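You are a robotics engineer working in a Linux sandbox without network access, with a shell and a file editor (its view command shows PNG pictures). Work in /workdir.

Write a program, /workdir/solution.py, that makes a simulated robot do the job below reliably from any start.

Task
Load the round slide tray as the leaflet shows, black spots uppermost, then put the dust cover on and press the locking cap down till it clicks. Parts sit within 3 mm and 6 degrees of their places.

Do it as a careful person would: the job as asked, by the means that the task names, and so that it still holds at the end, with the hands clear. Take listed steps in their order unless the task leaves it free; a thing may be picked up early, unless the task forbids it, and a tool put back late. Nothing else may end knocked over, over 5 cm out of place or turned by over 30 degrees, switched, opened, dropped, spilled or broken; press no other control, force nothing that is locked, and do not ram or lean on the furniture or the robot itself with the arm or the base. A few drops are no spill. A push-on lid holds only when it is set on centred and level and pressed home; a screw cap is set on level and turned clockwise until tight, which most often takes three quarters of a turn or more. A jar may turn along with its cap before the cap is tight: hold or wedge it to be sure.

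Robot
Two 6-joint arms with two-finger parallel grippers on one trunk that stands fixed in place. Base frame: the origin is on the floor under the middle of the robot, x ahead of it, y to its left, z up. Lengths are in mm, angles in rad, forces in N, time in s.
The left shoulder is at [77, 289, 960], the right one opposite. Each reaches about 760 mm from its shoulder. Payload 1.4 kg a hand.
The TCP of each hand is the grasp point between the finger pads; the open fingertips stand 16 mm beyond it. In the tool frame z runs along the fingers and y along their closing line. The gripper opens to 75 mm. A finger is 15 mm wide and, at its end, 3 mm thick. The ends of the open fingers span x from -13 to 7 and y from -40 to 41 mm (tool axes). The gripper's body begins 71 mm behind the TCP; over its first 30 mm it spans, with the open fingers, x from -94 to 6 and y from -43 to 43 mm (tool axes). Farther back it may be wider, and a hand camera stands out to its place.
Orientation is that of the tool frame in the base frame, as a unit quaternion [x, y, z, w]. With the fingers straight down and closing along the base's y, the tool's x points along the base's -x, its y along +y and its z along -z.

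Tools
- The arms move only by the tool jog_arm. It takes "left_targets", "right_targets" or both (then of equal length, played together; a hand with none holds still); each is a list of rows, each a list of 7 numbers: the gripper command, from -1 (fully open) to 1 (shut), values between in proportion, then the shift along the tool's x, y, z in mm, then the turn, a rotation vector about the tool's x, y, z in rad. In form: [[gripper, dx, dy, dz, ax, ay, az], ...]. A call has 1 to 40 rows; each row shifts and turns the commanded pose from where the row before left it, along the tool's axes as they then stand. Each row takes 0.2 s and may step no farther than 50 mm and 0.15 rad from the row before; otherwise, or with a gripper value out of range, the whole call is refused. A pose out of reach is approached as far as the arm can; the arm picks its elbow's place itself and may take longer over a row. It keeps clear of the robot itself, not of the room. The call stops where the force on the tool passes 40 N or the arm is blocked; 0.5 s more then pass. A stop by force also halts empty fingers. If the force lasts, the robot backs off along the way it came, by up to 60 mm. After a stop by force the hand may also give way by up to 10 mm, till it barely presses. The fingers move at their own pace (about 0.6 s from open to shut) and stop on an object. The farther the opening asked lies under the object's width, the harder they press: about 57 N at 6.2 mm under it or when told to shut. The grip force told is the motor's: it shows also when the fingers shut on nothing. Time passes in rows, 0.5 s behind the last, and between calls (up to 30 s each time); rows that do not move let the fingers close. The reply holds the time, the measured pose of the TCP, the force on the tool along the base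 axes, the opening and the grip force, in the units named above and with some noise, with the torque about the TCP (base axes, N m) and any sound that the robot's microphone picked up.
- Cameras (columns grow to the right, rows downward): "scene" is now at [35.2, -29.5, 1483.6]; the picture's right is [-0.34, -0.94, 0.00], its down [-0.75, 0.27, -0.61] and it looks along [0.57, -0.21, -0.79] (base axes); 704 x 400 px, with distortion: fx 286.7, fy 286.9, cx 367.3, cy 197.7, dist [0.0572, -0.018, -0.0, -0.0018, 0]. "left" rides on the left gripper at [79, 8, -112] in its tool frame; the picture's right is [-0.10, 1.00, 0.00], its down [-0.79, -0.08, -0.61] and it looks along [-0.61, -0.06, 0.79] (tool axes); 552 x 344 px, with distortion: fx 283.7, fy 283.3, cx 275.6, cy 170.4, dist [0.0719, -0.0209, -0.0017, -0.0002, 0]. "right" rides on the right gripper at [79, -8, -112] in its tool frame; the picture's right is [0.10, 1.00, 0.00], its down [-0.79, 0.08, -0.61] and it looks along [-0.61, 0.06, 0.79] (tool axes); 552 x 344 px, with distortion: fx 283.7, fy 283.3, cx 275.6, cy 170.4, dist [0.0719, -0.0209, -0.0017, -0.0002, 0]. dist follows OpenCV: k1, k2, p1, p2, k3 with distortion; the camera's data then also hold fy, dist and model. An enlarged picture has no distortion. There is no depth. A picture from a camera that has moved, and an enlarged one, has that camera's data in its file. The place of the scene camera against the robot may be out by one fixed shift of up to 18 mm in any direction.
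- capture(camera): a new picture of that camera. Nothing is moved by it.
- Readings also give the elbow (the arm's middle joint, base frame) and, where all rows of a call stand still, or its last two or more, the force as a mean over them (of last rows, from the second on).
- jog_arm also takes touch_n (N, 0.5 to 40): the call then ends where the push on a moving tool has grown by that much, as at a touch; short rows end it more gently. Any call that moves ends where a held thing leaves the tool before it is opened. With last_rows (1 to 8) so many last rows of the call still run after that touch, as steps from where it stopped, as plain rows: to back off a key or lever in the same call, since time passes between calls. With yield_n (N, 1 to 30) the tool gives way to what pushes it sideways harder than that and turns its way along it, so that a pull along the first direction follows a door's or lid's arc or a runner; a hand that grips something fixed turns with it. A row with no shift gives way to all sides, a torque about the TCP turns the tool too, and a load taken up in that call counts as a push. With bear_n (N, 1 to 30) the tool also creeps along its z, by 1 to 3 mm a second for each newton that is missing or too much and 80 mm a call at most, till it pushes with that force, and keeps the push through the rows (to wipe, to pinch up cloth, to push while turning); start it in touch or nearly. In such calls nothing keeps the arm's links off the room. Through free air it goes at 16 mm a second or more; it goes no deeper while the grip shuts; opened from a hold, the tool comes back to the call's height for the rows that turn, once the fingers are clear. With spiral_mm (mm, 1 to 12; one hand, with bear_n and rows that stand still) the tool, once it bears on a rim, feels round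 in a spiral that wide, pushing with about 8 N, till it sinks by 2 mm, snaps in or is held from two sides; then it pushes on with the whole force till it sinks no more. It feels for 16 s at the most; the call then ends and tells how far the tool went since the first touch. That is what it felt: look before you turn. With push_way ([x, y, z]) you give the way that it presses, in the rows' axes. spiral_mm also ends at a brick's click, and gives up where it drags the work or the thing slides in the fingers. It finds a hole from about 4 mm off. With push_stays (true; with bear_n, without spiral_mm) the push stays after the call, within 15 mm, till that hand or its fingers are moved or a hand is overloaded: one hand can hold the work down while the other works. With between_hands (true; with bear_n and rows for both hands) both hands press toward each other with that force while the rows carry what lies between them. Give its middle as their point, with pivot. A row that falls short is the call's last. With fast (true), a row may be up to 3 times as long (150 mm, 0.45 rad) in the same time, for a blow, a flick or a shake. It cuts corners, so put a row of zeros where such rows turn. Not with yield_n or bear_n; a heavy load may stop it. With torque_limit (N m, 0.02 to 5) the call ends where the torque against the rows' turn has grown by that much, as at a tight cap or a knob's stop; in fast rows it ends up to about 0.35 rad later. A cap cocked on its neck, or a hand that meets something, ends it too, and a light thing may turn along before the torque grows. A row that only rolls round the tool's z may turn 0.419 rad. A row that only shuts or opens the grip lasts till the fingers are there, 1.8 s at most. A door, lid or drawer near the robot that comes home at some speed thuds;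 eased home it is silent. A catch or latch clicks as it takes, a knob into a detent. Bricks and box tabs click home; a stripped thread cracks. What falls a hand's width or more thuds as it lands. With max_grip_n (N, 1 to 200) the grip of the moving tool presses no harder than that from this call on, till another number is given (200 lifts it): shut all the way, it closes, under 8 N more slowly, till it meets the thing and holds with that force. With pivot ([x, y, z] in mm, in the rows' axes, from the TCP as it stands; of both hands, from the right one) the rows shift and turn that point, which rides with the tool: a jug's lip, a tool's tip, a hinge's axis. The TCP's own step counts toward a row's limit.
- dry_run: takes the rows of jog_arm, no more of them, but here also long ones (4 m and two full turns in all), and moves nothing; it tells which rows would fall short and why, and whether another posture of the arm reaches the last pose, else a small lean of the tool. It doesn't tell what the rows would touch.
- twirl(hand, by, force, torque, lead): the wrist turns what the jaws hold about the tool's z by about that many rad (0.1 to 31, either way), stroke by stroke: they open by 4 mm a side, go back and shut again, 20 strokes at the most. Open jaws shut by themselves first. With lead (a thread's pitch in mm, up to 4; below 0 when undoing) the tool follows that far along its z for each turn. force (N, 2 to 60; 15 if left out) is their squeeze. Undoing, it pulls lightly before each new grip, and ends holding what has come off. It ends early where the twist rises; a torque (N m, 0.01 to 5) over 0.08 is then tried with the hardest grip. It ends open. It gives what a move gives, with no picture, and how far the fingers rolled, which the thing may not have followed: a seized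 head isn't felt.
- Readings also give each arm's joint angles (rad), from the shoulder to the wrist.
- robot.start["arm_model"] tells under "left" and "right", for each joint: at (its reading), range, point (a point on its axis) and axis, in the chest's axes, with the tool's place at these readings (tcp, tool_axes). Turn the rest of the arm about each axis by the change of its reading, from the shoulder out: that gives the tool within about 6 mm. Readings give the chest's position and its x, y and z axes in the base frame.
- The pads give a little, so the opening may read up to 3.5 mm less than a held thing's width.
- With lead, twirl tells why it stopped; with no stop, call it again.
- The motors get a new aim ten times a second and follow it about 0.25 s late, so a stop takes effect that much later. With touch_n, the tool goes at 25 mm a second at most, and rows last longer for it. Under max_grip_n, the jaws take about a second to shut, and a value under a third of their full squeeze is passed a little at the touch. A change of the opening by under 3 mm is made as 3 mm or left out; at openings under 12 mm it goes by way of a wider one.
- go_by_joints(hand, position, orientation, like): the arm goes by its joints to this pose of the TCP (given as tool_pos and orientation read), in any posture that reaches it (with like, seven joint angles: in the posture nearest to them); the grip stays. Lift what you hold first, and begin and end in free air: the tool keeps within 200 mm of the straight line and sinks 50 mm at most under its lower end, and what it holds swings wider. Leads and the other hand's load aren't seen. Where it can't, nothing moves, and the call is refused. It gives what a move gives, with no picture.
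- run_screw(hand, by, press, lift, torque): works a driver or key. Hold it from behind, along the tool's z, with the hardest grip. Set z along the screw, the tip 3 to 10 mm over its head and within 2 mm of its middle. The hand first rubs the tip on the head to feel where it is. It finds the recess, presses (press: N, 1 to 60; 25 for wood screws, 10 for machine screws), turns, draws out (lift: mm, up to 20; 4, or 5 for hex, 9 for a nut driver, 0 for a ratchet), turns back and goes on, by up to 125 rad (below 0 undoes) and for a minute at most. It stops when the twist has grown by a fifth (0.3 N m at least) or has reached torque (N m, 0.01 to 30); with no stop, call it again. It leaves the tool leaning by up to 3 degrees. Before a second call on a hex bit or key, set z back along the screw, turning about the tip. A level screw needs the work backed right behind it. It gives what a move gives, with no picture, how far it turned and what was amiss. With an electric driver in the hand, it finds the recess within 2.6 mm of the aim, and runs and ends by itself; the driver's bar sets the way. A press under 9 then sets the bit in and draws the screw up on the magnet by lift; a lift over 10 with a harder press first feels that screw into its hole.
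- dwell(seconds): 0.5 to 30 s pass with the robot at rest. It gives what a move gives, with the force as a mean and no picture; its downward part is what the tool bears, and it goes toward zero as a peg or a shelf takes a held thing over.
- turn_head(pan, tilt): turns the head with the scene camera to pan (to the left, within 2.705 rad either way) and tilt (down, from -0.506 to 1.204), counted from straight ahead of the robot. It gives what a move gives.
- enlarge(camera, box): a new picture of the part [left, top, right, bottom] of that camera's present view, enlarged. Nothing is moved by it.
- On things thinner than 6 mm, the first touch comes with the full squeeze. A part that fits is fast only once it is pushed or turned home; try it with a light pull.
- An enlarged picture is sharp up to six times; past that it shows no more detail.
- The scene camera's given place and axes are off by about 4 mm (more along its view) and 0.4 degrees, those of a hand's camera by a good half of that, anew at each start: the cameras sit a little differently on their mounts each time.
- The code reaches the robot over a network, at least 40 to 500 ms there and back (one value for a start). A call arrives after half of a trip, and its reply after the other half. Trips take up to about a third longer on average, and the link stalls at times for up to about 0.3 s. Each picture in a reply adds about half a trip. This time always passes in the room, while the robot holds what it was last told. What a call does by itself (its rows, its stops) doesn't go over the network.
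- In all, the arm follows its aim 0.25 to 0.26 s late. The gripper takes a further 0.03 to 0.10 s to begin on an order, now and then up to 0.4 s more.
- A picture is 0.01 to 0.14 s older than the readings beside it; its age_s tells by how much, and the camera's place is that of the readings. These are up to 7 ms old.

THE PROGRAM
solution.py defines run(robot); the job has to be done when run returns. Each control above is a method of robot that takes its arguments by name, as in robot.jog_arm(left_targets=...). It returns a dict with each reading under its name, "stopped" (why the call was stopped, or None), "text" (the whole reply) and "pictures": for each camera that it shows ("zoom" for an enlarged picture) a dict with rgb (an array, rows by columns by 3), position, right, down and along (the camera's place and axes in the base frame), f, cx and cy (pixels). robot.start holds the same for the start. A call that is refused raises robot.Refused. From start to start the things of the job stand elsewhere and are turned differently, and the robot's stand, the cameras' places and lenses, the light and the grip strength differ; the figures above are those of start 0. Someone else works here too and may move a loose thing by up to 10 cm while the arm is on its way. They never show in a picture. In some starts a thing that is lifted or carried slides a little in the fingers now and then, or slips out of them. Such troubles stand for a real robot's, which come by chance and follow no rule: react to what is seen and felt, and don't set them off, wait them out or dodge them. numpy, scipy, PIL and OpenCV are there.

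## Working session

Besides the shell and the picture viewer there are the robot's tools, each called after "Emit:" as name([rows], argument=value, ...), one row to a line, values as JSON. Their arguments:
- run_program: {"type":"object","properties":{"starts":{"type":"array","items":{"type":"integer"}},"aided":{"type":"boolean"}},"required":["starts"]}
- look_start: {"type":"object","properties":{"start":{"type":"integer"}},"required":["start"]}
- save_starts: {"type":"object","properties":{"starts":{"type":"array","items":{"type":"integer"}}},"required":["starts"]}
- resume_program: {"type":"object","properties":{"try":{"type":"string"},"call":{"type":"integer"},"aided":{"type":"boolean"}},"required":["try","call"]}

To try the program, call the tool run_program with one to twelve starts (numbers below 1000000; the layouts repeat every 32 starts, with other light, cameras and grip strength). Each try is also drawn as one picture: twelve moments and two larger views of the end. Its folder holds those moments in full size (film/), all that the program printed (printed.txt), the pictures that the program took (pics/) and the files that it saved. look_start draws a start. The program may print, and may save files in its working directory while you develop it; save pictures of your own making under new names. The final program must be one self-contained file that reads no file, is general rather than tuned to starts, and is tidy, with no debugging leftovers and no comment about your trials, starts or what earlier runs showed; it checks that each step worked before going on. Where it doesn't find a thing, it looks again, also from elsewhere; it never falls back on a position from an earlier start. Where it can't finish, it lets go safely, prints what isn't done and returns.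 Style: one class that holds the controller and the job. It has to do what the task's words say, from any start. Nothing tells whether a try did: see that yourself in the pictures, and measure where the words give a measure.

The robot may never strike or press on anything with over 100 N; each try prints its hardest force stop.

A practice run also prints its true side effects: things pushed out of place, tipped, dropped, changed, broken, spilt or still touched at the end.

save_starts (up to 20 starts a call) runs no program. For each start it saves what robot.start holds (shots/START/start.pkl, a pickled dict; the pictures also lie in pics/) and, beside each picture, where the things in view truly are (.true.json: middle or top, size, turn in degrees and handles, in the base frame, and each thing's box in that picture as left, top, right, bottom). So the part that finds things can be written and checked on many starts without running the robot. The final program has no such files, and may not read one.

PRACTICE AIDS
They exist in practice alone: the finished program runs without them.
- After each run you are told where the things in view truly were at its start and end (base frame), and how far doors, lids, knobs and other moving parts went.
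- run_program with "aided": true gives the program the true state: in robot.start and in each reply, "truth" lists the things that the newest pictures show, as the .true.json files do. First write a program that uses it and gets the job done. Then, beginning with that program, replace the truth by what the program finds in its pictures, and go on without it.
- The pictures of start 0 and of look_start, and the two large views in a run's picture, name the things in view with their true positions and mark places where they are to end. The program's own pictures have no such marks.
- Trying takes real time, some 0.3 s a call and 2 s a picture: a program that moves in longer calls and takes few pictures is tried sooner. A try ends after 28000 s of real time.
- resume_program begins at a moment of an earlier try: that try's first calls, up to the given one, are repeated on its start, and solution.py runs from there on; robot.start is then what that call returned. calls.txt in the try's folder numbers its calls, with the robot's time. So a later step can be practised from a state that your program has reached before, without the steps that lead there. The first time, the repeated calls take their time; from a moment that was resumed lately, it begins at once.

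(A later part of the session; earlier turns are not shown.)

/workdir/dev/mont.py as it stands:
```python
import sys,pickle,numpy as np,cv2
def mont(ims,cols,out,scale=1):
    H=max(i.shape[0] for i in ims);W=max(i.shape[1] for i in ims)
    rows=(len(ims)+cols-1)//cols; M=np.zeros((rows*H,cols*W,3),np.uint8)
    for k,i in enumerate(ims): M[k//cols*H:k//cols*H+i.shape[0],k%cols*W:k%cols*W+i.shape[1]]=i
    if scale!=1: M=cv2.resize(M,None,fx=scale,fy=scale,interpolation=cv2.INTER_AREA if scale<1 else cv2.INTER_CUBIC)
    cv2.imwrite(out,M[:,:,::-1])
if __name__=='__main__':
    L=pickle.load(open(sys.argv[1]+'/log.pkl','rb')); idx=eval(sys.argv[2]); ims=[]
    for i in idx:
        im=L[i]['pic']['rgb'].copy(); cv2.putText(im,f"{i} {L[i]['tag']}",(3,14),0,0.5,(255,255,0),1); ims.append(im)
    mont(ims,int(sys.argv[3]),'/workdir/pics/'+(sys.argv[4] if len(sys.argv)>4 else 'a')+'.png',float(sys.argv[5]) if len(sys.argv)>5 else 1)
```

```bash
cd /workdir; cat dev/p1_geom.py
```

```text
"""Load the round slide tray, put its dust cover on and click the locking cap home.

Lengths are in mm and angles in rad; a pose is a 4 x 4 matrix. The arms are soft and their
readings are some degrees off, so every grasp and every placing is aimed by fitting a model
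of the part to a picture from the camera of the hand that does it.
"""
import math
from types import SimpleNamespace

import cv2
import numpy as np
from scipy.ndimage import map_coordinates
from scipy.spatial.transform import Rotation

# The leaflet's order, clockwise from the red mark.
ORDER = ("blue", "yellow", "red", "white", "green", "orange", "purple", "pink")

# Sizes of the parts; heights count from the table.
TABLE = 740.0
SLIDE, SLIDE_THICK = 50.0, 3.0
TRAY_R, TRAY_TOP, RIM_R, RIM_TOP = 88.0, 30.0, 83.0, 32.0
SLOT_R, SLOT_HALF, SLOT_FLOOR, PITCH = 57.0, 2.05, 4.0, math.pi / 6
HUB_R, HUB_TOP, PIN_R, PIN_TOP = 19.8, 56.0, 6.0, 88.0
RACK_PITCH, RACK_TOP, RACK_HALF, RACK_FLOOR = 36.0, 22.0, 33.0, 6.0
COVER_R, COVER_TOP, KNOB_R, KNOB_TOP = 92.5, 18.0, 18.0, 34.0
CAP_R, CAP_TOP = 13.0, 21.0

X, Y, Z = np.eye(3)
DEG = math.pi / 180


# ---------------------------------------------------------------- geometry

def turn(vector):
    return cv2.Rodrigues(np.asarray(vector, float))[0]


def turn_of(rotation):
    return Rotation.from_matrix(rotation).as_rotvec()


def frame(place=(0, 0, 0), rotation=np.eye(3)):
    pose = np.eye(4)
    pose[:3, :3], pose[:3, 3] = rotation, place
    return pose


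def nudge(step):
    """The pose of a small shift and turn, given as six numbers."""
    return frame(step[:3], turn(step[3:6]))


def step_of(pose):
    return np.r_[pose[:3, 3], turn_of(pose[:3, :3])]


def inverse(pose):
    return frame(-pose[:3, :3].T @ pose[:3, 3], pose[:3, :3].T)


def apply(pose, points):
    return np.asarray(points, float) @ pose[:3, :3].T + pose[:3, 3]


def upright(place, yaw=0.0):
    return frame(place, turn(Z * yaw))


def heading(vector):
    return math.atan2(vector[1], vector[0])


def wrap(angle):
    return (angle + math.pi) % math.tau - math.pi


def unit(vector):
    return vector / np.linalg.norm(vector, axis=-1, keepdims=True)


def radial(angles):
    return np.stack([np.cos(angles), np.sin(angles), np.zeros_like(angles)], -1)


def pointing(azimuth, tilt):
    """Fingers down, then leant by tilt so that they point towards azimuth."""
    return turn(Z * azimuth) @ turn(-Y * tilt) @ np.diag([-1.0, 1.0, -1.0])


def square(rotation):
    u, _, v = np.linalg.svd(rotation)
    return u @ v


# ---------------------------------------------------------------- cameras

def make_view(picture):
    axes = square(np.c_[picture["right"], picture["down"], picture["along"]])
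    return SimpleNamespace(
        rgb=picture["rgb"], pose=frame(picture["position"], axes),
        f=np.array([picture["f"], picture.get("fy", picture["f"])]),
        c=np.array([picture["cx"], picture["cy"]]),
        dist=np.array(picture.get("dist", np.zeros(5)), float),
        clear=np.ones(picture["rgb"].shape[:2], np.uint8))


def project(view, points):
    local = (np.asarray(points, float) - view.pose[:3, 3]) @ view.pose[:3, :3]
    depth = np.maximum(local[..., 2], 1.0)
    x, y = local[..., 0] / depth, local[..., 1] / depth
    k1, k2, p1, p2, k3 = view.dist
    r = np.minimum(x * x + y * y, 2.4)
    gain = 1 + r * (k1 + r * (k2 + r * k3))
    return np.stack([x * gain + 2 * p1 * x * y + p2 * (r + 2 * x * x),
                     y * gain + p1 * (r + 2 * y * y) + 2 * p2 * x * y], -1) * view.f + view.c


def on_level(view, pixels, height):
    """Where the rays through these pixels meet a level plane."""
    matrix = np.array([[view.f[0], 0, view.c[0]], [0, view.f[1], view.c[1]], [0, 0, 1]])
    flat = cv2.undistortPoints(np.asarray(pixels, float).reshape(-1, 1, 2), matrix, view.dist)
    rays = np.c_[flat.reshape(-1, 2), np.ones(len(flat))] @ view.pose[:3, :3].T
    return view.pose[:3, 3] + rays * ((height - view.pose[2, 3]) / rays[:, 2:])


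def sample(image, pixels, order=1, outside=np.nan):
    return map_coordinates(image, [pixels[..., 1], pixels[..., 0]], order=order, cval=outside)


def in_sight(view, points):
    return sample(view.clear, project(view, points), 0, 0) > 0


def from_above(view, image, centre, half, height, cell):
    """A picture redrawn on a level grid (x by rows, y by columns), what of it is seen, the grid."""
    steps = np.arange(-half, half + cell / 2, cell)
    grid = np.stack(np.meshgrid(centre[0] + steps, centre[1] + steps, [height], indexing="ij"), -1)[:, :, 0]
    pixels = project(view, grid).astype(np.float32)
    return cv2.remap(image, pixels, None, cv2.INTER_LINEAR), in_sight(view, grid), grid


def hand_pieces(width):
    """Corners of the convex pieces of a gripper that is open so wide, in its tool frame."""
    outline = ((16, -7, 3), (0, -19, 7), (-40, -55, 18), (-66, -97, 25))
    pieces = [np.array([(x, side * (width / 2 + y), z) for z, back, thick in outline[i:i + 2]
                        for x in (6, back) for y in (0, thick)])
              for side in (1, -1) for i in range(3)]
    reach = max(52, width / 2 + 25)
    pieces.append(np.array([(x, y, z) for x in (-97, 10) for y in (-reach, reach) for z in (-62, -95)]))
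    return pieces


def blank(view, points, margin):
    """Mark the outline round these points as hidden."""
    hull = cv2.convexHull(np.clip(project(view, points), -4000, 4000).astype(np.int32))
    cv2.fillConvexPoly(view.clear, hull, 0)
    if margin:
        cv2.polylines(view.clear, [hull], True, 0, 2 * margin)


# ---------------------------------------------------------------- fitting edges

def edge_set(points, along, rising, layer=0):
    """Points on edges, each with the edge's direction and the side on which its layer rises."""
    points = np.asarray(points, float).reshape(-1, 3)
    spread = [np.broadcast_to(v, points.shape) for v in (along, rising)]
    return np.c_[points, spread[0], spread[1], np.broadcast_to(layer, len(points))]


def edge_normals(view, pose, edges):
    """Where the edge points lie in the picture, and which way their layers rise there."""
    points = apply(pose, edges[:, :3])
    pixels = project(view, points)
    along = unit(project(view, points + 0.5 * edges[:, 3:6] @ pose[:3, :3].T) - pixels + 1e-9)
    normal = np.c_[-along[:, 1], along[:, 0]]
    rising = project(view, points + 0.5 * edges[:, 6:9] @ pose[:3, :3].T) - pixels
    return pixels, normal * np.where((rising * normal).sum(1) < 0, -1, 1)[:, None]


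def seek_edges(view, layers, pose, edges, reach):
    """Search across each edge for the steepest rise of its layer."""
    pixels, normal = edge_normals(view, pose, edges)
    offsets = np.arange(-reach - 1, reach + 1.01, 0.5)
    path = pixels[:, None] + offsets[:, None] * normal[:, None]
    profile = np.zeros(path.shape[:2])
    for index in np.unique(edges[:, 9]).astype(int):
        chosen = edges[:, 9] == index
        profile[chosen] = sample(layers[index], path[chosen])
    profile[sample(view.clear, path, 0, 0) == 0] = np.nan
    rise = np.nan_to_num(profile[:, 2:] - profile[:, :-2], nan=-1.0)
    liking = 1 - 0.35 * (offsets[2:-2] / reach) ** 2
    peaks = (rise[:, 1:-1] >= rise[:, :-2]) & (rise[:, 1:-1] >= rise[:, 2:])
    peaks &= (rise[:, :-2] > 0) & (rise[:, 2:] > 0)
    best = (rise[:, 1:-1] * liking * peaks).argmax(1)
    rows = np.arange(len(edges))
    low, top, high = (rise[rows, best + i] for i in range(3))
    offset = offsets[best + 2] + 0.25 * (low - high) / np.minimum(low - 2 * top + high, -1e-9)
    seen = sample(view.clear, pixels, 0, 0) > 0
    found = seen & peaks[rows, best] & (top > 0.035)
    return pixels + np.where(found, offset, 0)[:, None] * normal, normal, found, seen


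def fit_edges(view, layers, pose, model, reaches, expected, weight):
    """Move a pose until the model's edges lie on the picture's.

    model(eye) gives the edges seen from a point of the thing's frame; weight (6 x 6) holds the
    pose to the expected one. The result tells how many edge points agree, what share that is
    of those in sight, and how firmly they fix each of the six directions.
    """
    probe = np.array([0.1] * 3 + [0.001] * 3)
    nudges = [nudge(row) for row in np.diag(probe)]
    for reach in reaches:
        edges = model(apply(inverse(pose), view.pose[:3, 3]))
        targets, normal, found, seen = seek_edges(view, layers, pose, edges, reach)
        if found.sum() < 8:
            return SimpleNamespace(pose=pose, agree=0, share=0.0, firmness=np.zeros((6, 6)))
        points, targets, normal = edges[found, :3], targets[found], normal[found]

        def misses(trial):
            return ((project(view, apply(trial, points)) - targets) * normal).sum(1)

        scale = max(0.7, reach / 3.5)
        for soft in (2 * scale, 1.4 * scale, scale, scale):
            miss = misses(pose)
            slope = np.stack([misses(pose @ small) - miss for small in nudges], 1) / probe
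            trust = 1 / (soft * (1 + (miss / soft) ** 2)) ** 2
            firmness = slope.T @ (trust[:, None] * slope)
            pull = slope.T @ (trust * miss) + weight @ step_of(inverse(expected) @ pose)
            pose = pose @ nudge(-np.linalg.solve(firmness + weight, pull))
    agree = int((np.abs(misses(pose)) < 0.9).sum())
    return SimpleNamespace(pose=pose, agree=agree, share=agree / seen.sum(), firmness=firmness)


def likely_shifts(view, layers, pose, model, spread, count):
    """Poses within this spread (6 x 6) that move the whole outline onto the picture's edges."""
    edges = model(apply(inverse(pose), view.pose[:3, 3]))
    edges = edges[::max(1, len(edges) // 160)]
    pixels, normal = edge_normals(view, pose, edges)
    middle = edges[:, :3].mean(0)
    probe = np.array([0.1] * 3 + [0.001] * 3)
    slope = np.stack([project(view, apply(pose @ nudge(row), middle)) - project(view, apply(pose, middle))
                      for row in np.diag(probe)], 1) / probe
    scatter = slope @ spread @ slope.T
    reach = int(min(90, 3.2 * math.sqrt(scatter.diagonal().max()))) // 2 * 2 + 2
    steps = np.arange(-reach, reach + 1, 2)
    shifts = np.stack(np.meshgrid(steps, steps, indexing="ij"), -1)
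    places = np.rint(pixels).astype(int) + shifts[:, :, None]
    column = np.clip(places[..., 0], 0, view.clear.shape[1] - 1)
    row = np.clip(places[..., 1], 0, view.clear.shape[0] - 1)
    clear = cv2.erode(view.clear, np.ones((5, 5)), borderValue=0)
    score = np.zeros(shifts.shape[:2], np.float32)
    for index in np.unique(edges[:, 9]).astype(int):
        chosen = edges[:, 9] == index
        down, right = (g * clear for g in np.gradient(cv2.GaussianBlur(layers[index], (0, 0), 1.6)))
        at = row[..., chosen], column[..., chosen]
        score += np.tanh(20 * (right[at] * normal[chosen, 0] + down[at] * normal[chosen, 1])).sum(-1)
    tops = score >= cv2.dilate(score, np.ones((5, 5)))
    best = shifts[tops][np.argsort(-score[tops])[:count]]
    return [pose @ nudge(spread @ slope.T @ np.linalg.solve(scatter, shift)) for shift in best]


def match(view, layers, expected, model, spread, good=0.75):
    """The best fit of a model within this spread (6 x 6) of its expected pose."""
    weight = np.linalg.inv(spread)
    fits = [fit_edges(view, layers, expected, model, (6, 4, 3, 2), expected, weight)]
    if fits[0].share < good:
        fits += [fit_edges(view, layers, start, model, (9, 7, 5, 4, 3, 2, 2), expected, weight)
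                 for start in likely_shifts(view, layers, expected, model, spread, 5)]
    return max(fits, key=lambda fit: fit.agree * fit.share)


def behind_post(points, eye, radius, top):
    """Whether an upright post on the frame's origin hides these points."""
    way = eye - points
    last = np.clip((top - points[:, 2]) / np.maximum(way[:, 2], 1e-6), 0, 1)
    nearest = np.clip(-(points[:, :2] * way[:, :2]).sum(1) / (way[:, :2] ** 2).sum(1), 0, last)
    gap = np.linalg.norm(points[:, :2] + nearest[:, None] * way[:, :2], axis=1)
    return (gap < radius) & (points[:, 2] < top)


def behind_slide(points, eye, slide, margin=2.0):
    """Whether a slide (thin along its y) hides these points."""
    back = inverse(slide)
    points, eye = apply(back, points), apply(back, eye)
    half = np.array([SLIDE, SLIDE_THICK, SLIDE]) / 2 + margin
    way = eye - points + 1e-9
    first, second = (-half - points) / way, (half - points) / way
    enter, leave = np.minimum(first, second).max(1), np.maximum(first, second).min(1)
    return (enter < leave) & (leave > 0) & (enter < 1)


def post_sides(eye, radius, heights, outward=1, layer=0):
    """The two upright outlines of a post on the frame's origin."""
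    spread = math.acos(min(1.0, radius / math.hypot(eye[0], eye[1])))
    sides = radial(heading(eye) + np.array([spread, -spread]))
    return np.vstack([edge_set(side * radius + np.outer(heights, Z), Z, outward * side, layer) for side in sides])


def ring_edges(eye, radius, height, facing, count=72, outward=1, layer=0):
    """The part of a level ring whose outside faces the eye by a cosine within this range."""
    out = radial((np.arange(count) + 0.5) * math.tau / count)
    cosine = (unit((eye - out * radius) * [1, 1, 0]) * out).sum(1)
    out = out[(cosine >= facing[0]) & (cosine <= facing[1])]
    return edge_set(out * radius + Z * height, np.cross(Z, out), outward * out, layer)


# ---------------------------------------------------------------- the tray

def seat(slot):
    """Where a slide stands in the tray's frame; slot 0 is the first, and x points to the hub."""
    return upright(radial(np.array(-slot * PITCH)) * SLOT_R + Z * (SLOT_FLOOR + SLIDE / 2), math.pi - slot * PITCH)


def tray_edges(eye, loaded=()):
    parts = [ring_edges(eye, TRAY_R, RIM_TOP, (-1, -0.1)), ring_edges(eye, TRAY_R, 0, (0.4, 1), 48)]
    for slot in range(12):
        out = radial(np.array(-slot * PITCH))
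        across = np.cross(Z, out)
        slant = eye @ across / max(eye[2] - TRAY_TOP, 1.0)
        line = np.outer(np.arange(36.0, 78, 4), out)
        for side in (1, -1) if slot not in loaded else ():
            if side * slant > 0.59:
                parts.append(edge_set(line + side * 3.4 * across + Z * TRAY_TOP, out, side * across))
            elif side * slant > -1.1:
                parts.append(edge_set(line + side * SLOT_HALF * across + Z * 27.7, out, side * across))
        if eye @ out > 31.2 - 0.5 * (eye[2] - TRAY_TOP):
            parts.append(edge_set(31.2 * out + np.outer([-5.5, 5.5], across) + Z * TRAY_TOP, across, out))
        out = radial(np.array((0.5 - slot) * PITCH))
        across = np.cross(Z, out)
        chord = 81.8 * out + np.outer([-10.0, -5, 0, 5, 10], across) + Z * TRAY_TOP
        lip = chord + (eye - chord) * (RIM_TOP - TRAY_TOP) / max(eye[2] - TRAY_TOP, 1.0)
        hidden = np.linalg.norm(lip[:, :2], axis=1) > RIM_R
        lip = unit(lip[hidden] * [1, 1, 0])
        parts += [edge_set(chord[~hidden], across, -out), edge_set(lip * RIM_R + Z * RIM_TOP, np.cross(Z, lip), -lip)]
    edges = np.vstack(parts)
    edges = edges[~behind_post(edges[:, :3], eye, HUB_R + 2, HUB_TOP + 2)]
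    edges = np.vstack([edges, ring_edges(eye, HUB_R, HUB_TOP, (-1, -0.3), 36), post_sides(eye, HUB_R, [44, 48, 52])])
    hidden = behind_post(edges[:, :3], eye, PIN_R + 2, PIN_TOP + 2)
    for slot in loaded:
        hidden |= behind_slide(edges[:, :3], eye, seat(slot))
    return edges[~hidden]


def brightness(view):
    """The brightest colour channel, with 1 for a well lit surface."""
    value = view.rgb.max(2).astype(np.float32)
    return cv2.GaussianBlur(value, (0, 0), 0.7) / np.percentile(value, 70)
```

```bash
cd /workdir; cat dev/p3_arm.py dev/p4_ctrl.py
```

```text
# ---------------------------------------------------------------- the arms

JOINTS = [0, 1, 3, 4, 5, 6]


def make_arm(start, hand):
    model = start["arm_model"][hand]
    chest = frame(start["chest position"], square(np.array(start["chest axes"]).T))
    return SimpleNamespace(
        at=np.array(model["at"])[JOINTS], limits=np.array(model["range"])[JOINTS],
        points=apply(chest, np.array(model["point"])[JOINTS]),
        axes=unit(np.array(model["axis"])[JOINTS]) @ chest[:3, :3].T,
        tool=chest @ frame(model["tcp"], square(np.array(model["tool_axes"]).T)))


def forward(arm, joints):
    """The tool's pose, and how it shifts and turns with each joint."""
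    pose, points, axes = np.eye(4), np.zeros((6, 3)), np.zeros((6, 3))
    for i, (point, axis) in enumerate(zip(arm.points, arm.axes)):
        points[i], axes[i] = apply(pose, point), pose[:3, :3] @ axis
        rotation = turn(axis * (joints[i] - arm.at[i]))
        pose = pose @ frame(point - rotation @ point, rotation)
    pose = pose @ arm.tool
    return pose, np.vstack([np.cross(axes, pose[:3, 3] - points).T, axes.T])


def solve_joints(arm, pose, guess=None):
    """Joint angles for a pose of the tool, with the elbow up; None if it is out of reach."""
    if guess is None:
        guess = [heading(pose[:3, 3] - arm.points[0]) * arm.axes[0, 2], 0.8, 1.2, 0.7, 1.57, 0.0]
    joints, scale = np.array(guess, float), np.array([1.0] * 3 + [200.0] * 3)
    for _ in range(30):
        now, slope = forward(arm, joints)
        miss = np.r_[pose[:3, 3] - now[:3, 3], turn_of(pose[:3, :3] @ now[:3, :3].T)] * scale
        if np.linalg.norm(miss) < 0.05:
            return joints
        slope = slope * scale[:, None]
        step = np.linalg.solve(slope.T @ slope + 20 * np.eye(6), slope.T @ miss)
        joints = joints + step * min(1, 0.5 / np.abs(step).max())
        joints[2] = max(joints[2], 0.28)
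    return None


def eased(count):
    """Shares of a way, in so many steps, with a soft start and end."""
    even = np.arange(1, count + 1) / count
    return even if count < 3 else 0.35 * even + 0.65 * (1 - np.cos(math.pi * even)) / 2


def between(first, last, share):
    step = step_of(inverse(first) @ last)
    return first @ nudge(step * share)


# ---------------------------------------------------------------- controller and job

HANDS = ("left", "right")

# What is estimated from the pictures, with its scatter before the first look. An arm has six
# joint offsets, its camera's shift and turn on the mount, and the sag of its wrist.
ARM_DOUBT = [0.025, 0.02, 0.02, 0.04, 0.05, 0.06] + [2.0] * 3 + [0.004] * 3 + [0.008]
DOUBTS = {"left": ARM_DOUBT, "right": ARM_DOUBT, "scene": [10.0] * 3 + [0.006] * 3, "table": [2.0],
          "tray": [0.0] * 3, "rack": [0.0] * 3, "cover": [0.0] * 3, "cap": [0.0] * 3}
PLAY = np.diag([0.6] * 3 + [0.0025] * 3) ** 2
MOVED = np.array([25.0, 25.0, 0.15])


class SlideTrayJob:
    """Calibrates the arms from their pictures, moves them, and does the job's steps."""

    def __init__(self, robot):
        self.robot, self.now = robot, robot.start
        self.arms = {hand: make_arm(robot.start, hand) for hand in HANDS}
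        self.aim = {hand: self.reading(hand) for hand in HANDS}
        self.jaws = {hand: robot.start[hand + "_width"] for hand in HANDS}
        self.mounts = {hand: inverse(self.arms[hand].tool) @ make_view(robot.start["pictures"][hand]).pose
                       for hand in HANDS}
        ends = np.cumsum([len(doubt) for doubt in DOUBTS.values()])
        self.part = {name: np.arange(end - len(doubt), end) for (name, doubt), end in zip(DOUBTS.items(), ends)}
        self.state = np.zeros(ends[-1])
        self.doubt = np.diag(np.concatenate(list(DOUBTS.values())) ** 2)
        self.state[self.part["table"]] = TABLE
        self.loaded, self.racked = [], {}

    # ------------------------------------------------------------ where things are

    def reading(self, hand):
        return frame(self.now[hand + "_tool_pos"], Rotation.from_quat(self.now[hand + "_orientation"]).as_matrix())

    def joints(self, hand):
        return np.array(self.now[hand + "_joint angles"])[JOINTS]

    def joint_error(self, hand, joints, state):
        """How far the true joints lie from their readings."""
        values = state[self.part[hand]]
        error = values[:6].copy()
        error[3] += values[12] * math.cos(joints[1] + joints[2] + joints[3] - math.pi / 2) * math.sin(joints[4])
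        return error

    def correction(self, hand, joints, state):
        """Takes a pose as it is read to where it truly is."""
        arm = self.arms[hand]
        return forward(arm, joints + self.joint_error(hand, joints, state))[0] @ inverse(forward(arm, joints)[0])

    def tool(self, hand):
        return self.correction(hand, self.joints(hand), self.state) @ self.reading(hand)

    def eye(self, view, state):
        """The true pose of the camera that took a picture."""
        values = state[self.part[view.camera]]
        if view.camera == "scene":
            return frame(values[:3]) @ view.read @ frame(rotation=turn(values[3:]))
        return self.correction(view.camera, view.joints, state) @ view.read @ nudge(values[6:12])

    def place(self, thing, state=None):
        state = self.state if state is None else state
        x, y, yaw = state[self.part[thing]]
        return upright([x, y, state[self.part["table"]][0]], yaw)

    def put(self, thing, pose, doubt=MOVED):
        """Believe a thing to be here, and forget what tied it to the rest."""
        part = self.part[thing]
        self.state[part] = pose[0, 3], pose[1, 3], heading(pose[:3, 0])
        self.doubt[part, :] = self.doubt[:, part] = 0
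        self.doubt[part, part] = np.square(doubt)

    def picture(self, camera, box=None):
        if box is None:
            view = make_view(self.robot.capture(camera=camera)["pictures"][camera])
        else:
            view = make_view(self.robot.enlarge(camera=camera, box=[int(v) for v in box])["pictures"]["zoom"])
        view.camera, view.read = camera, view.pose
        if camera != "scene":
            view.joints = self.joints(camera)
            view.tool = view.read @ inverse(self.mounts[camera])
            for piece in hand_pieces(max(self.now[camera + "_width"], 3.0)):
                blank(view, apply(view.tool, piece), 5)
        view.pose = self.eye(view, self.state)
        return view

    def sight(self, view, thing, state):
        """A thing's pose in a camera's frame, and how that changes with the estimate."""
        seen = inverse(self.eye(view, state)) @ self.place(thing, state)
        slope = np.zeros((6, len(state)))
        for i in np.r_[self.part[view.camera], self.part["table"], self.part[thing]]:
            other = state + 1e-4 * (np.arange(len(state)) == i)
            slope[:, i] = step_of(inverse(seen) @ inverse(self.eye(view, other)) @ self.place(thing, other)) / 1e-4
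        return seen, slope

    def learn(self, view, thing, fit):
        """Work a fit into the estimate (an iterated Kalman step)."""
        measured = inverse(view.pose) @ fit.pose
        state = self.state
        for attempt in range(4):
            seen, slope = self.sight(view, thing, state)
            miss = step_of(inverse(seen) @ measured) + slope @ (state - self.state)
            trust = np.linalg.solve(np.eye(6) + fit.firmness @ (slope @ self.doubt @ slope.T + PLAY), fit.firmness)
            if attempt == 0 and miss @ trust @ miss > 20:
                self.put(thing, self.place(thing), 2 * MOVED)
                continue
            gain = self.doubt @ slope.T @ trust
            state = self.state + gain @ miss
        self.state = state
        self.doubt = self.doubt - gain @ slope @ self.doubt
        self.doubt = (self.doubt + self.doubt.T) / 2
        view.pose = self.eye(view, state)
        return view.pose @ measured

    def measure(self, view, thing):
        """A thing's pose as this picture shows it, or None if it isn't seen near its place."""
        model, layers, least, share = self.outline(view, thing)
        _, slope = self.sight(view, thing, self.state)
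        spread = slope @ self.doubt @ slope.T + 2 * PLAY + np.diag([10.0, 10.0, 0, 0, 0, 0.06]) ** 2
        fit = match(view, layers, self.place(thing), model, spread)
        self.trace("fit", view, thing, fit, model)
        if fit.agree < least or fit.share < share:
            return None
        return self.learn(view, thing, fit)

    def outline(self, view, thing):
        """A thing's edge model, the layers it is sought in, and what counts as a fit."""
        return lambda eye: tray_edges(eye, self.loaded), [brightness(view)], 40, 0.6

    def trace(self, *args):
        pass

    # ------------------------------------------------------------ moving

    def command(self, hand, pose, guess=None):
        """The joint readings at which the tool truly has this pose, or None."""
        joints = solve_joints(self.arms[hand], pose, guess)
        return None if joints is None else joints - self.joint_error(hand, joints, self.state)

    def slack(self, hand, pose):
        """How far (rad) the arm stays from its joints' ends and from full stretch at this pose."""
        joints = self.command(hand, pose)
        if joints is None:
            return -1.0
        limits = self.arms[hand].limits
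        return min((joints - limits[:, 0]).min(), (limits[:, 1] - joints).min(), (joints[2] - 0.35) / 2)

    def jog(self, hand, poses, rest=2, **options):
        """Play commanded poses as rows; False if the call was stopped."""
        rows = []
        for pose in list(poses) + [None] * rest:
            pose = self.aim[hand] if pose is None else pose
            step = step_of(inverse(self.aim[hand]) @ pose)
            count = int(max(np.linalg.norm(step[:3]) / 48, np.linalg.norm(step[3:]) / 0.145)) + 1
            start = self.aim[hand]
            for share in np.arange(1, count + 1) / count:
                stop = between(start, pose, share)
                rows.append([1 - self.jaws[hand] / 37.5, *step_of(inverse(self.aim[hand]) @ stop)])
                self.aim[hand] = stop
        rows = np.round(rows, 5)
        rows[:, 0] = np.clip(rows[:, 0], -1, 1)
        for first in range(0, len(rows), 40):
            self.now = self.robot.jog_arm(**{hand + "_targets": rows[first:first + 40].tolist()}, **options)
            if self.now["stopped"]:
                self.trace("stopped", self.now["stopped"])
                self.aim[hand] = self.reading(hand)
                return False
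        return True

    def move(self, hand, *poses, pace=12.0, **options):
        """Take the tool in straight lines through these true poses."""
        way, last = [], self.aim[hand]
        for pose in poses:
            joints = self.command(hand, pose, self.joints(hand))
            joints = self.joints(hand) if joints is None else joints
            goal = inverse(self.correction(hand, joints, self.state)) @ pose
            step = step_of(inverse(last) @ goal)
            count = int(max(np.linalg.norm(step[:3]), 250 * np.linalg.norm(step[3:])) / pace) + 1
            way += [between(last, goal, share) for share in eased(count)]
            last = goal
        return self.jog(hand, way, **options)

    def travel(self, hand, *poses, pace=32.0):
        """Take the tool through these true poses by the joints' shortest way."""
        arm, way = self.arms[hand], []
        last = solve_joints(arm, self.aim[hand], self.joints(hand))
        last = self.joints(hand) if last is None else last
        for pose in poses:
            goal = self.command(hand, pose)
            if goal is None:
                raise RuntimeError(f"a pose is out of the {hand} arm's reach")
            step = step_of(inverse(forward(arm, last)[0]) @ forward(arm, goal)[0])
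            length = max(np.linalg.norm(step[:3]), 330 * np.linalg.norm(step[3:]), 250 * np.abs(goal - last).max())
            way += [forward(arm, last + (goal - last) * share)[0] for share in eased(int(length / pace) + 1)]
            last = goal
        return self.jog(hand, way)

    def settle(self, hand, pose, within=1.0, tries=4, point=(0, 0, 0)):
        """Lead the command on until this point of the tool, which trails it, is where the pose has it."""
        for _ in range(tries):
            tool = self.tool(hand)
            miss = apply(pose, point) - apply(tool, point)
            twist = turn_of(tool[:3, :3].T @ pose[:3, :3])
            self.trace("settle", miss, twist)
            if np.all(np.abs(miss) <= within) and np.linalg.norm(twist) < 0.02:
                break
            twist = twist * (np.linalg.norm(twist) > 0.008)
            shift = 0.85 * miss @ tool[:3, :3] - np.cross(twist, point)
            aim = self.aim[hand]
            self.jog(hand, [aim @ nudge(np.r_[shift, twist])], rest=1)
            self.aim[hand] = aim

    def grip(self, hand, width, force=200):
        self.jaws[hand] = width
        self.jog(hand, [], rest=1, max_grip_n=force)
        return self.now[hand + "_width"]

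    def viewpoint(self, hand, point, swing=0.0, distance=260.0, tilt=15 * DEG):
        """A pose within reach whose camera has this point in the clear part of its picture."""
        azimuth = heading(point - self.arms[hand].points[0]) + swing
        mount = self.mounts[hand]
        ray = mount[:3, :3] @ unit(np.array([0, -0.3, 1]))
        for lean in np.arange(tilt, 50 * DEG, 5 * DEG):
            rotation = pointing(azimuth, lean)
            pose = frame(point - rotation @ (mount[:3, 3] + ray * distance), rotation)
            if self.slack(hand, pose) > 0.1:
                return pose
        return None

    def park_pose(self, hand):
        side = 1 if hand == "left" else -1
        azimuth = side * 50 * DEG
        foot = self.arms[hand].points[0] * [1, 1, 0]
        return frame(foot + 230 * radial(np.array(azimuth)) + Z * (TABLE + 330), pointing(azimuth, 30 * DEG))
```

```bash
cd /workdir; cat dev/wrap.py dev/show.py dev/build.sh solution.py
```

```text
import sys,pickle,time; sys.path.insert(0,'/workdir/dev')
from sol import *
np.set_printoptions(precision=2,suppress=True,linewidth=190)
class Dev(SlideTrayJob):
    verbose=True
    def __init__(s,robot):
        s.log=[]; super().__init__(robot)
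    def picture(s,camera,box=None):
        v=super().picture(camera,box); s.log.append(dict(view=v,tag='',now={k:x for k,x in s.now.items() if k not in('text','pictures')},marks=[],
            tools={h:s.tool(h) for h in HANDS},places={t:s.place(t) for t in('tray','rack','cover','cap')},pose0=v.pose.copy(),loaded=list(s.loaded),racked=dict(s.racked),state=s.state.copy(),doubt=s.doubt.copy())); return v
    def tag(s,t,**k): s.log[-1]['tag']+=t; s.log[-1].update(k)
    def trace(s,kind,*a):
        if kind=='fit':
            view,thing,fit,model=a; e=[x for x in s.log if x['view'] is view][-1]; i=[x is e for x in s.log].index(True)
            e['tag']+=' '+thing; e['marks'].append(project(view,apply(fit.pose,model(apply(inverse(fit.pose),view.pose[:3,3]))[:,:3])))
            d=step_of(inverse(s.place(thing))@fit.pose) if thing in s.part else np.zeros(6)
            print(f"#{i} {s.now['clock']} {view.camera} {thing} n={fit.agree} share={fit.share:.2f}",*((d[:3],d[3:]/DEG) if thing in s.part else ()))
        elif kind=='settle':
            if s.verbose: print('    settle',a[0],a[1]/DEG)
        else: print('  ',s.now['clock'],kind,*a)
    def true(s,name,r=None):
        for t in (r or s.robot.start).get('truth',[]):
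            if t['name']==name: return t
    def save(s): pickle.dump(s.log,open('log.pkl','wb'))
    def cal(s):
        for h in HANDS:
            x=s.state[s.part[h]]; sd=np.sqrt(s.doubt.diagonal())[s.part[h]]; print(h,x[:6]/DEG,x[6:9],x[9:]/DEG,'sd',sd[:6]/DEG,sd[6:9])
        print('scene',s.state[s.part['scene']][:3],'table',s.state[s.part['table']],'tray',s.state[s.part['tray']]*[1,1,1/DEG])
import sys,pickle,glob,numpy as np,cv2
from mont import mont
def load(n): return pickle.load(open(glob.glob(f'/workdir/runs/{int(n):03d}_*')[0]+'/log.pkl','rb'))
def pic(e,i,sc=1,crop=None,marks=True):
    v=e['view']; im=v.rgb; o=np.zeros(2)
    if crop: im=im[crop[1]:crop[3],crop[0]:crop[2]]; o=np.array(crop[:2])
    im=cv2.resize(im,None,fx=sc,fy=sc,interpolation=cv2.INTER_CUBIC)
    for m,c in zip(e['marks'] if marks else [],[(0,255,0),(0,255,255),(255,0,255),(255,255,0)]*9):
        for u in m: cv2.circle(im,tuple(int(x) for x in np.clip((u-o+.5)*sc-.5,-99,9999)*16),14,c,-1,cv2.LINE_AA,4)
    cv2.putText(im,f"{i}{e['tag']}",(3,im.shape[0]-6),0,0.5,(255,255,0),1); return im
if __name__=='__main__':
    a=sys.argv; L=load(a[1]); sc=float(a[4]) if len(a)>4 else 1; crop=eval(a[5]) if len(a)>5 else None
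    mont([pic(L[i],i%len(L),sc,crop,len(a)<7) for i in eval(a[2])],int(a[3]),'/workdir/pics/a.png')
cd /workdir/dev; cat p[0-9]_*.py > sol.py
import sys; sys.path.insert(0,'/workdir/dev')
from wrap import *
def run(robot):
    j=Dev(robot)
    try: go(j)
    finally: j.save()
def go(j):
    t=j.true('round slide tray'); j.put('tray',upright(t['centre'],(t['yaw']-90)*DEG),[2,2,.02])
    for h in HANDS: j.travel(h,j.park_pose(h))
    h='left'; P=j.place('tray')[:3,3]+Z*30
    for sw,tl in ((0,15),(45,15),(-45,15),(0,40)):
        p=j.viewpoint(h,P,sw*DEG,tilt=tl*DEG)
        if p is None: continue
        j.travel(h,p); j.measure(j.picture(h),'tray'); j.cal()
    j.grip(h,22)
    for name,tilt in (('green',15),('pink',45),('white',30)):
        t=j.true(name+' slide'); P=np.array(t['centre'])+Z*25; R=pointing((t['yaw']+90)*DEG,tilt*DEG)
        j.travel(h,frame(P+Z*110,R),frame(P+Z*45,R)); j.picture(h); j.tag(name)
    j.picture(h,[180,0,372,120])
    G=frame(P-Z*9-R[:,2]*11,R)
    j.move(h,frame(Z*25)@G); j.settle(h,frame(Z*25)@G); j.picture(h)
    j.move(h,G,pace=6); j.settle(h,G); j.picture(h)
    print(j.grip(h,0),j.now[h+'_gripper_force']); j.picture(h); print(step_of(inverse(G)@j.tool(h)))
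    j.move(h,frame(Z*30)@G,frame(Z*90)@G); j.picture(h); j.picture(h,[180,0,372,180]); 
    print(j.true(name+' slide',j.robot.capture(camera=h)), apply(j.tool(h)@inverse(G),P-Z*25))
    held=inverse(G)@upright(P-Z*25,(t['yaw']+90)*DEG)
    T=j.place('tray'); az=heading(T[:3,3]-j.arms[h].points[0])
    k=min(range(12),key=lambda k:abs(wrap(heading((T@seat(k))[:3,0])-az)))
    S=T@seat(k)@inverse(held)
    j.travel(h,frame(Z*90)@S,frame(Z*45)@S); T=j.measure(j.picture(h),'tray'); S=T@seat(k)@inverse(held)
    j.move(h,frame(Z*32)@S); j.settle(h,frame(Z*32)@S,0.6,6,held[:3,3]-25*held[:3,2]); T=j.measure(j.picture(h),'tray');j.picture(h,[180,0,372,180]); S=T@seat(k)@inverse(held)
    for z in (22,10,0):
        j.move(h,frame(Z*z)@S,pace=4); print(z,step_of(inverse(T@seat(k))@j.tool(h)@held),j.now[h+'_wrist_force']); j.picture(h)
    j.grip(h,12); j.picture(h); j.move(h,frame(Z*50)@S); j.measure(j.picture(h),'tray')
    print(j.true(name+' slide',j.robot.capture(camera=h)),(T@seat(k))[:3,3])
```

```bash
cd /workdir/dev; python3 show.py 11 "range(4,13)" 3 1
```

```text
(no output)
```

View /workdir/pics/a.png

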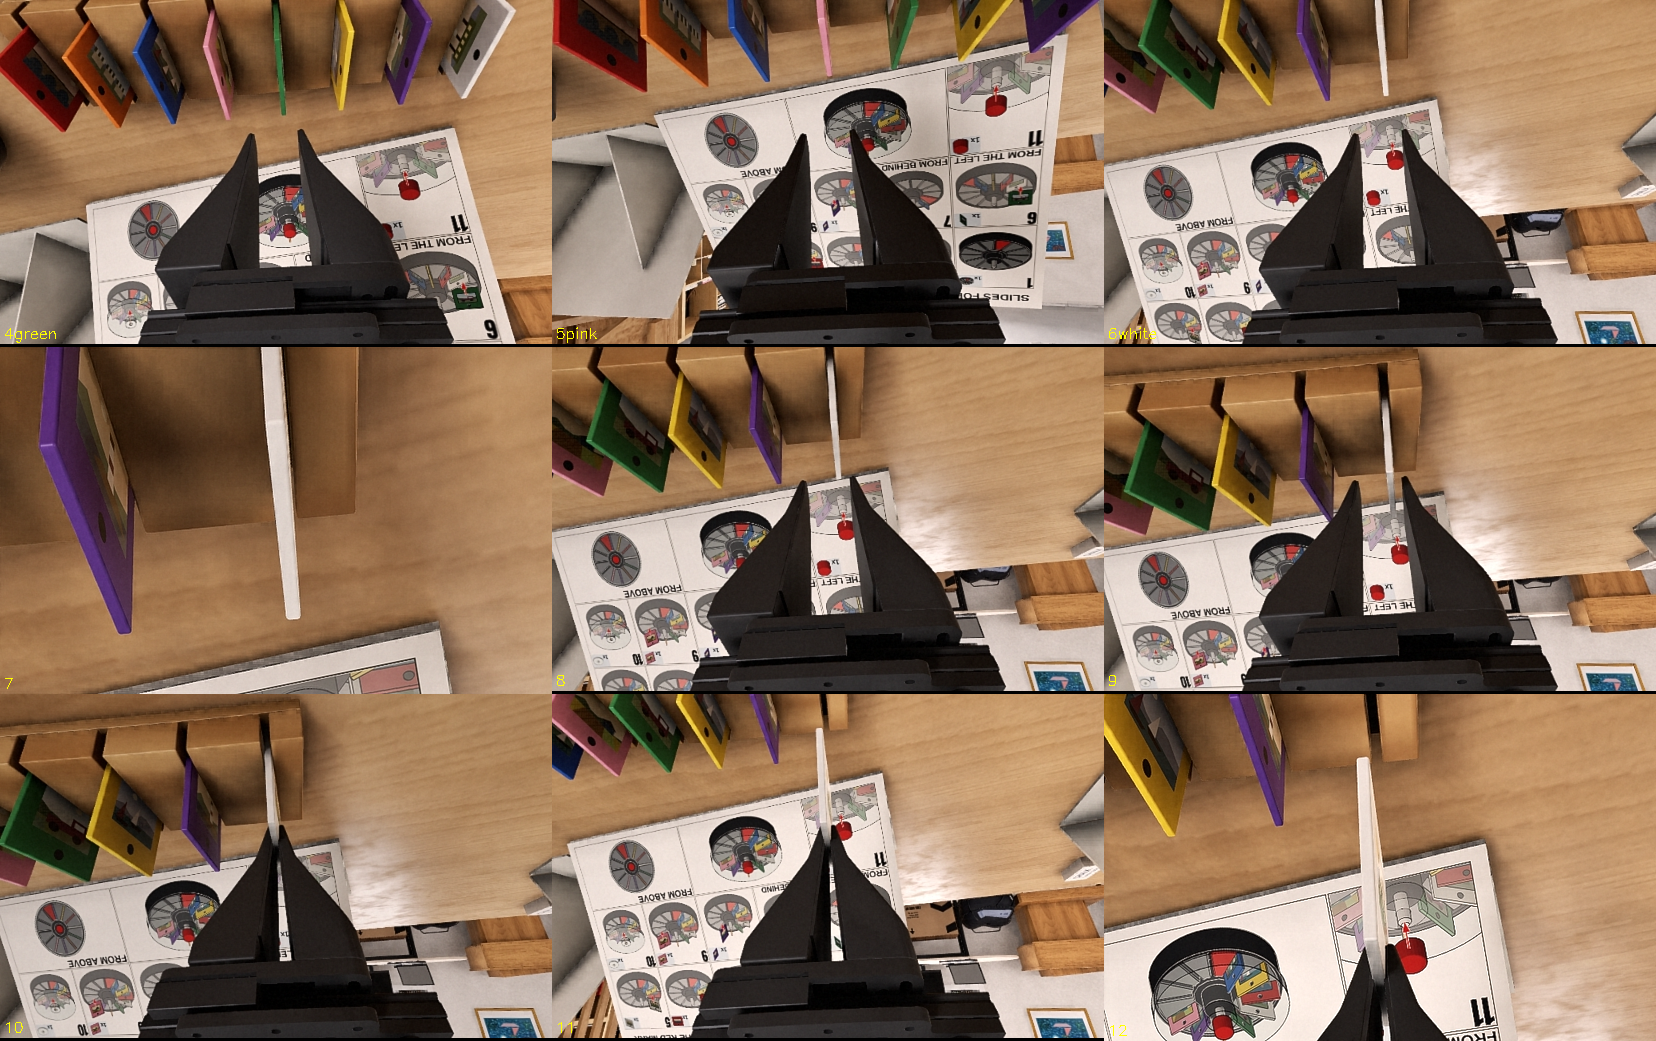

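```bash
cd /workdir/dev; python3 show.py 11 "range(13,21)" 3 1; cat ../runs/011_start5/printed.txt | tail -40
```

```text
#0 12.9 left tray n=326 share=0.92 [5.63 4.76 7.05] [ 1.65 -2.    5.27]
left [-0.02  0.65 -0.06  0.75  0.42 -5.11] [0.49 1.21 1.14] [ 0.06 -0.01  0.    0.01] sd [0.35 0.55 0.97 0.68 0.51 1.19] [1.96 1.76 1.82]
right [0. 0. 0. 0. 0. 0.] [0. 0. 0.] [0. 0. 0. 0.] sd [1.43 1.15 1.15 2.29 2.86 3.44] [2. 2. 2.]
scene [0. 0. 0.] table [739.59] tray [ 491.67 -113.97 -137.4 ]
#1 16.7 left tray n=282 share=0.93 [ 0.82 -0.95  0.94] [ 0.46 -0.05 -0.05]
left [-0.33  0.73 -0.2   0.87  0.08 -6.04] [-1.04  1.15  1.3 ] [ 0.02 -0.04  0.04  0.01] sd [0.24 0.51 0.92 0.64 0.2  0.65] [1.19 1.68 1.28]
right [0. 0. 0. 0. 0. 0.] [0. 0. 0.] [0. 0. 0. 0.] sd [1.43 1.15 1.15 2.29 2.86 3.44] [2. 2. 2.]
scene [0. 0. 0.] table [739.56] tray [ 491.45 -113.56 -138.11]
#2 21.4 left tray n=288 share=0.95 [-1.07 -0.87 -0.06] [ 0.21 -0.08  0.05]
left [-0.2   0.69 -0.36  1.1   0.16 -5.84] [-0.36  0.71  2.17] [ 0.07 -0.02  0.03  0.03] sd [0.21 0.48 0.86 0.58 0.12 0.49] [0.93 1.53 0.92]
right [0. 0. 0. 0. 0. 0.] [0. 0. 0.] [0. 0. 0. 0.] sd [1.43 1.15 1.15 2.29 2.86 3.44] [2. 2. 2.]
scene [0. 0. 0.] table [739.66] tray [ 491.27 -113.39 -137.99]
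#3 24.5 left tray n=260 share=0.92 [1.13 1.21 0.95] [ 0.07 -0.06  0.04]
left [-0.21  0.45  0.    0.91  0.17 -5.93] [-0.18  0.6   2.06] [ 0.06 -0.04  0.01  0.24] sd [0.21 0.34 0.45 0.27 0.12 0.41] [0.91 1.36 0.86]
right [0. 0. 0. 0. 0. 0.] [0. 0. 0.] [0. 0. 0. 0.] sd [1.43 1.15 1.15 2.29 2.86 3.44] [2. 2. 2.]
scene [0. 0. 0.] table [740.05] tray [ 490.82 -112.96 -138.06]
    settle [-0.06  0.19 -2.78] [0.24 0.24 0.11]
    settle [-0.4   0.34  0.84] [0.13 0.13 0.15]
    settle [-1.19 -0.3  -1.98] [0.25 0.12 0.12]
    settle [0.36 0.22 0.12] [0.24 0.13 0.11]
2.0 55.4
[ 1.    1.18  0.7  -0.   -0.    0.  ]
{'name': 'white slide', 'centre': [552.0, 325.0, 853.0], 'size': [3.0, 50.0, 50.0], 'yaw': -103.0, 'tilt': 1, 'foot_top_z': [827.0, 878.0]} [554.44 329.85 851.91]
#13 50.8 left tray n=249 share=0.93 [-0.4  -0.08 -0.47] [-0.02 -0.01  0.09]
    settle [ 1.99 -0.11  1.05] [-0.31  0.19 -0.26]
    settle [1.02 0.64 0.46] [-0.24  0.3  -0.27]
    settle [ 0.03 -0.17  0.59] [ 0.05 -0.08  0.06]
#14 54.6 left tray n=213 share=0.83 [-0.46 -0.16 -0.33] [-0.04 -0.04  0.01]
22 [ 3.77 -0.4  25.99 -0.   -0.01 -0.  ] [-0.2, 0.1, 0.6]
10 [ 3.07 -0.26 12.06 -0.   -0.01  0.  ] [0.3, 0.4, 0.8]
0 [ 3.4  -0.58  3.79 -0.   -0.01  0.  ] [-0.4, 0.4, -0.6]
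#20 63.8 left tray n=214 share=0.86 [-0.77 -0.12  0.19] [ 0.01 -0.03  0.03]
{'name': 'white slide', 'centre': [455.0, -72.0, 771.0], 'size': [3.0, 50.0, 50.0], 'yaw': -138.0, 'tilt': 0, 'foot_top_z': [746.0, 796.0]} [452.94 -70.31 768.78]
```

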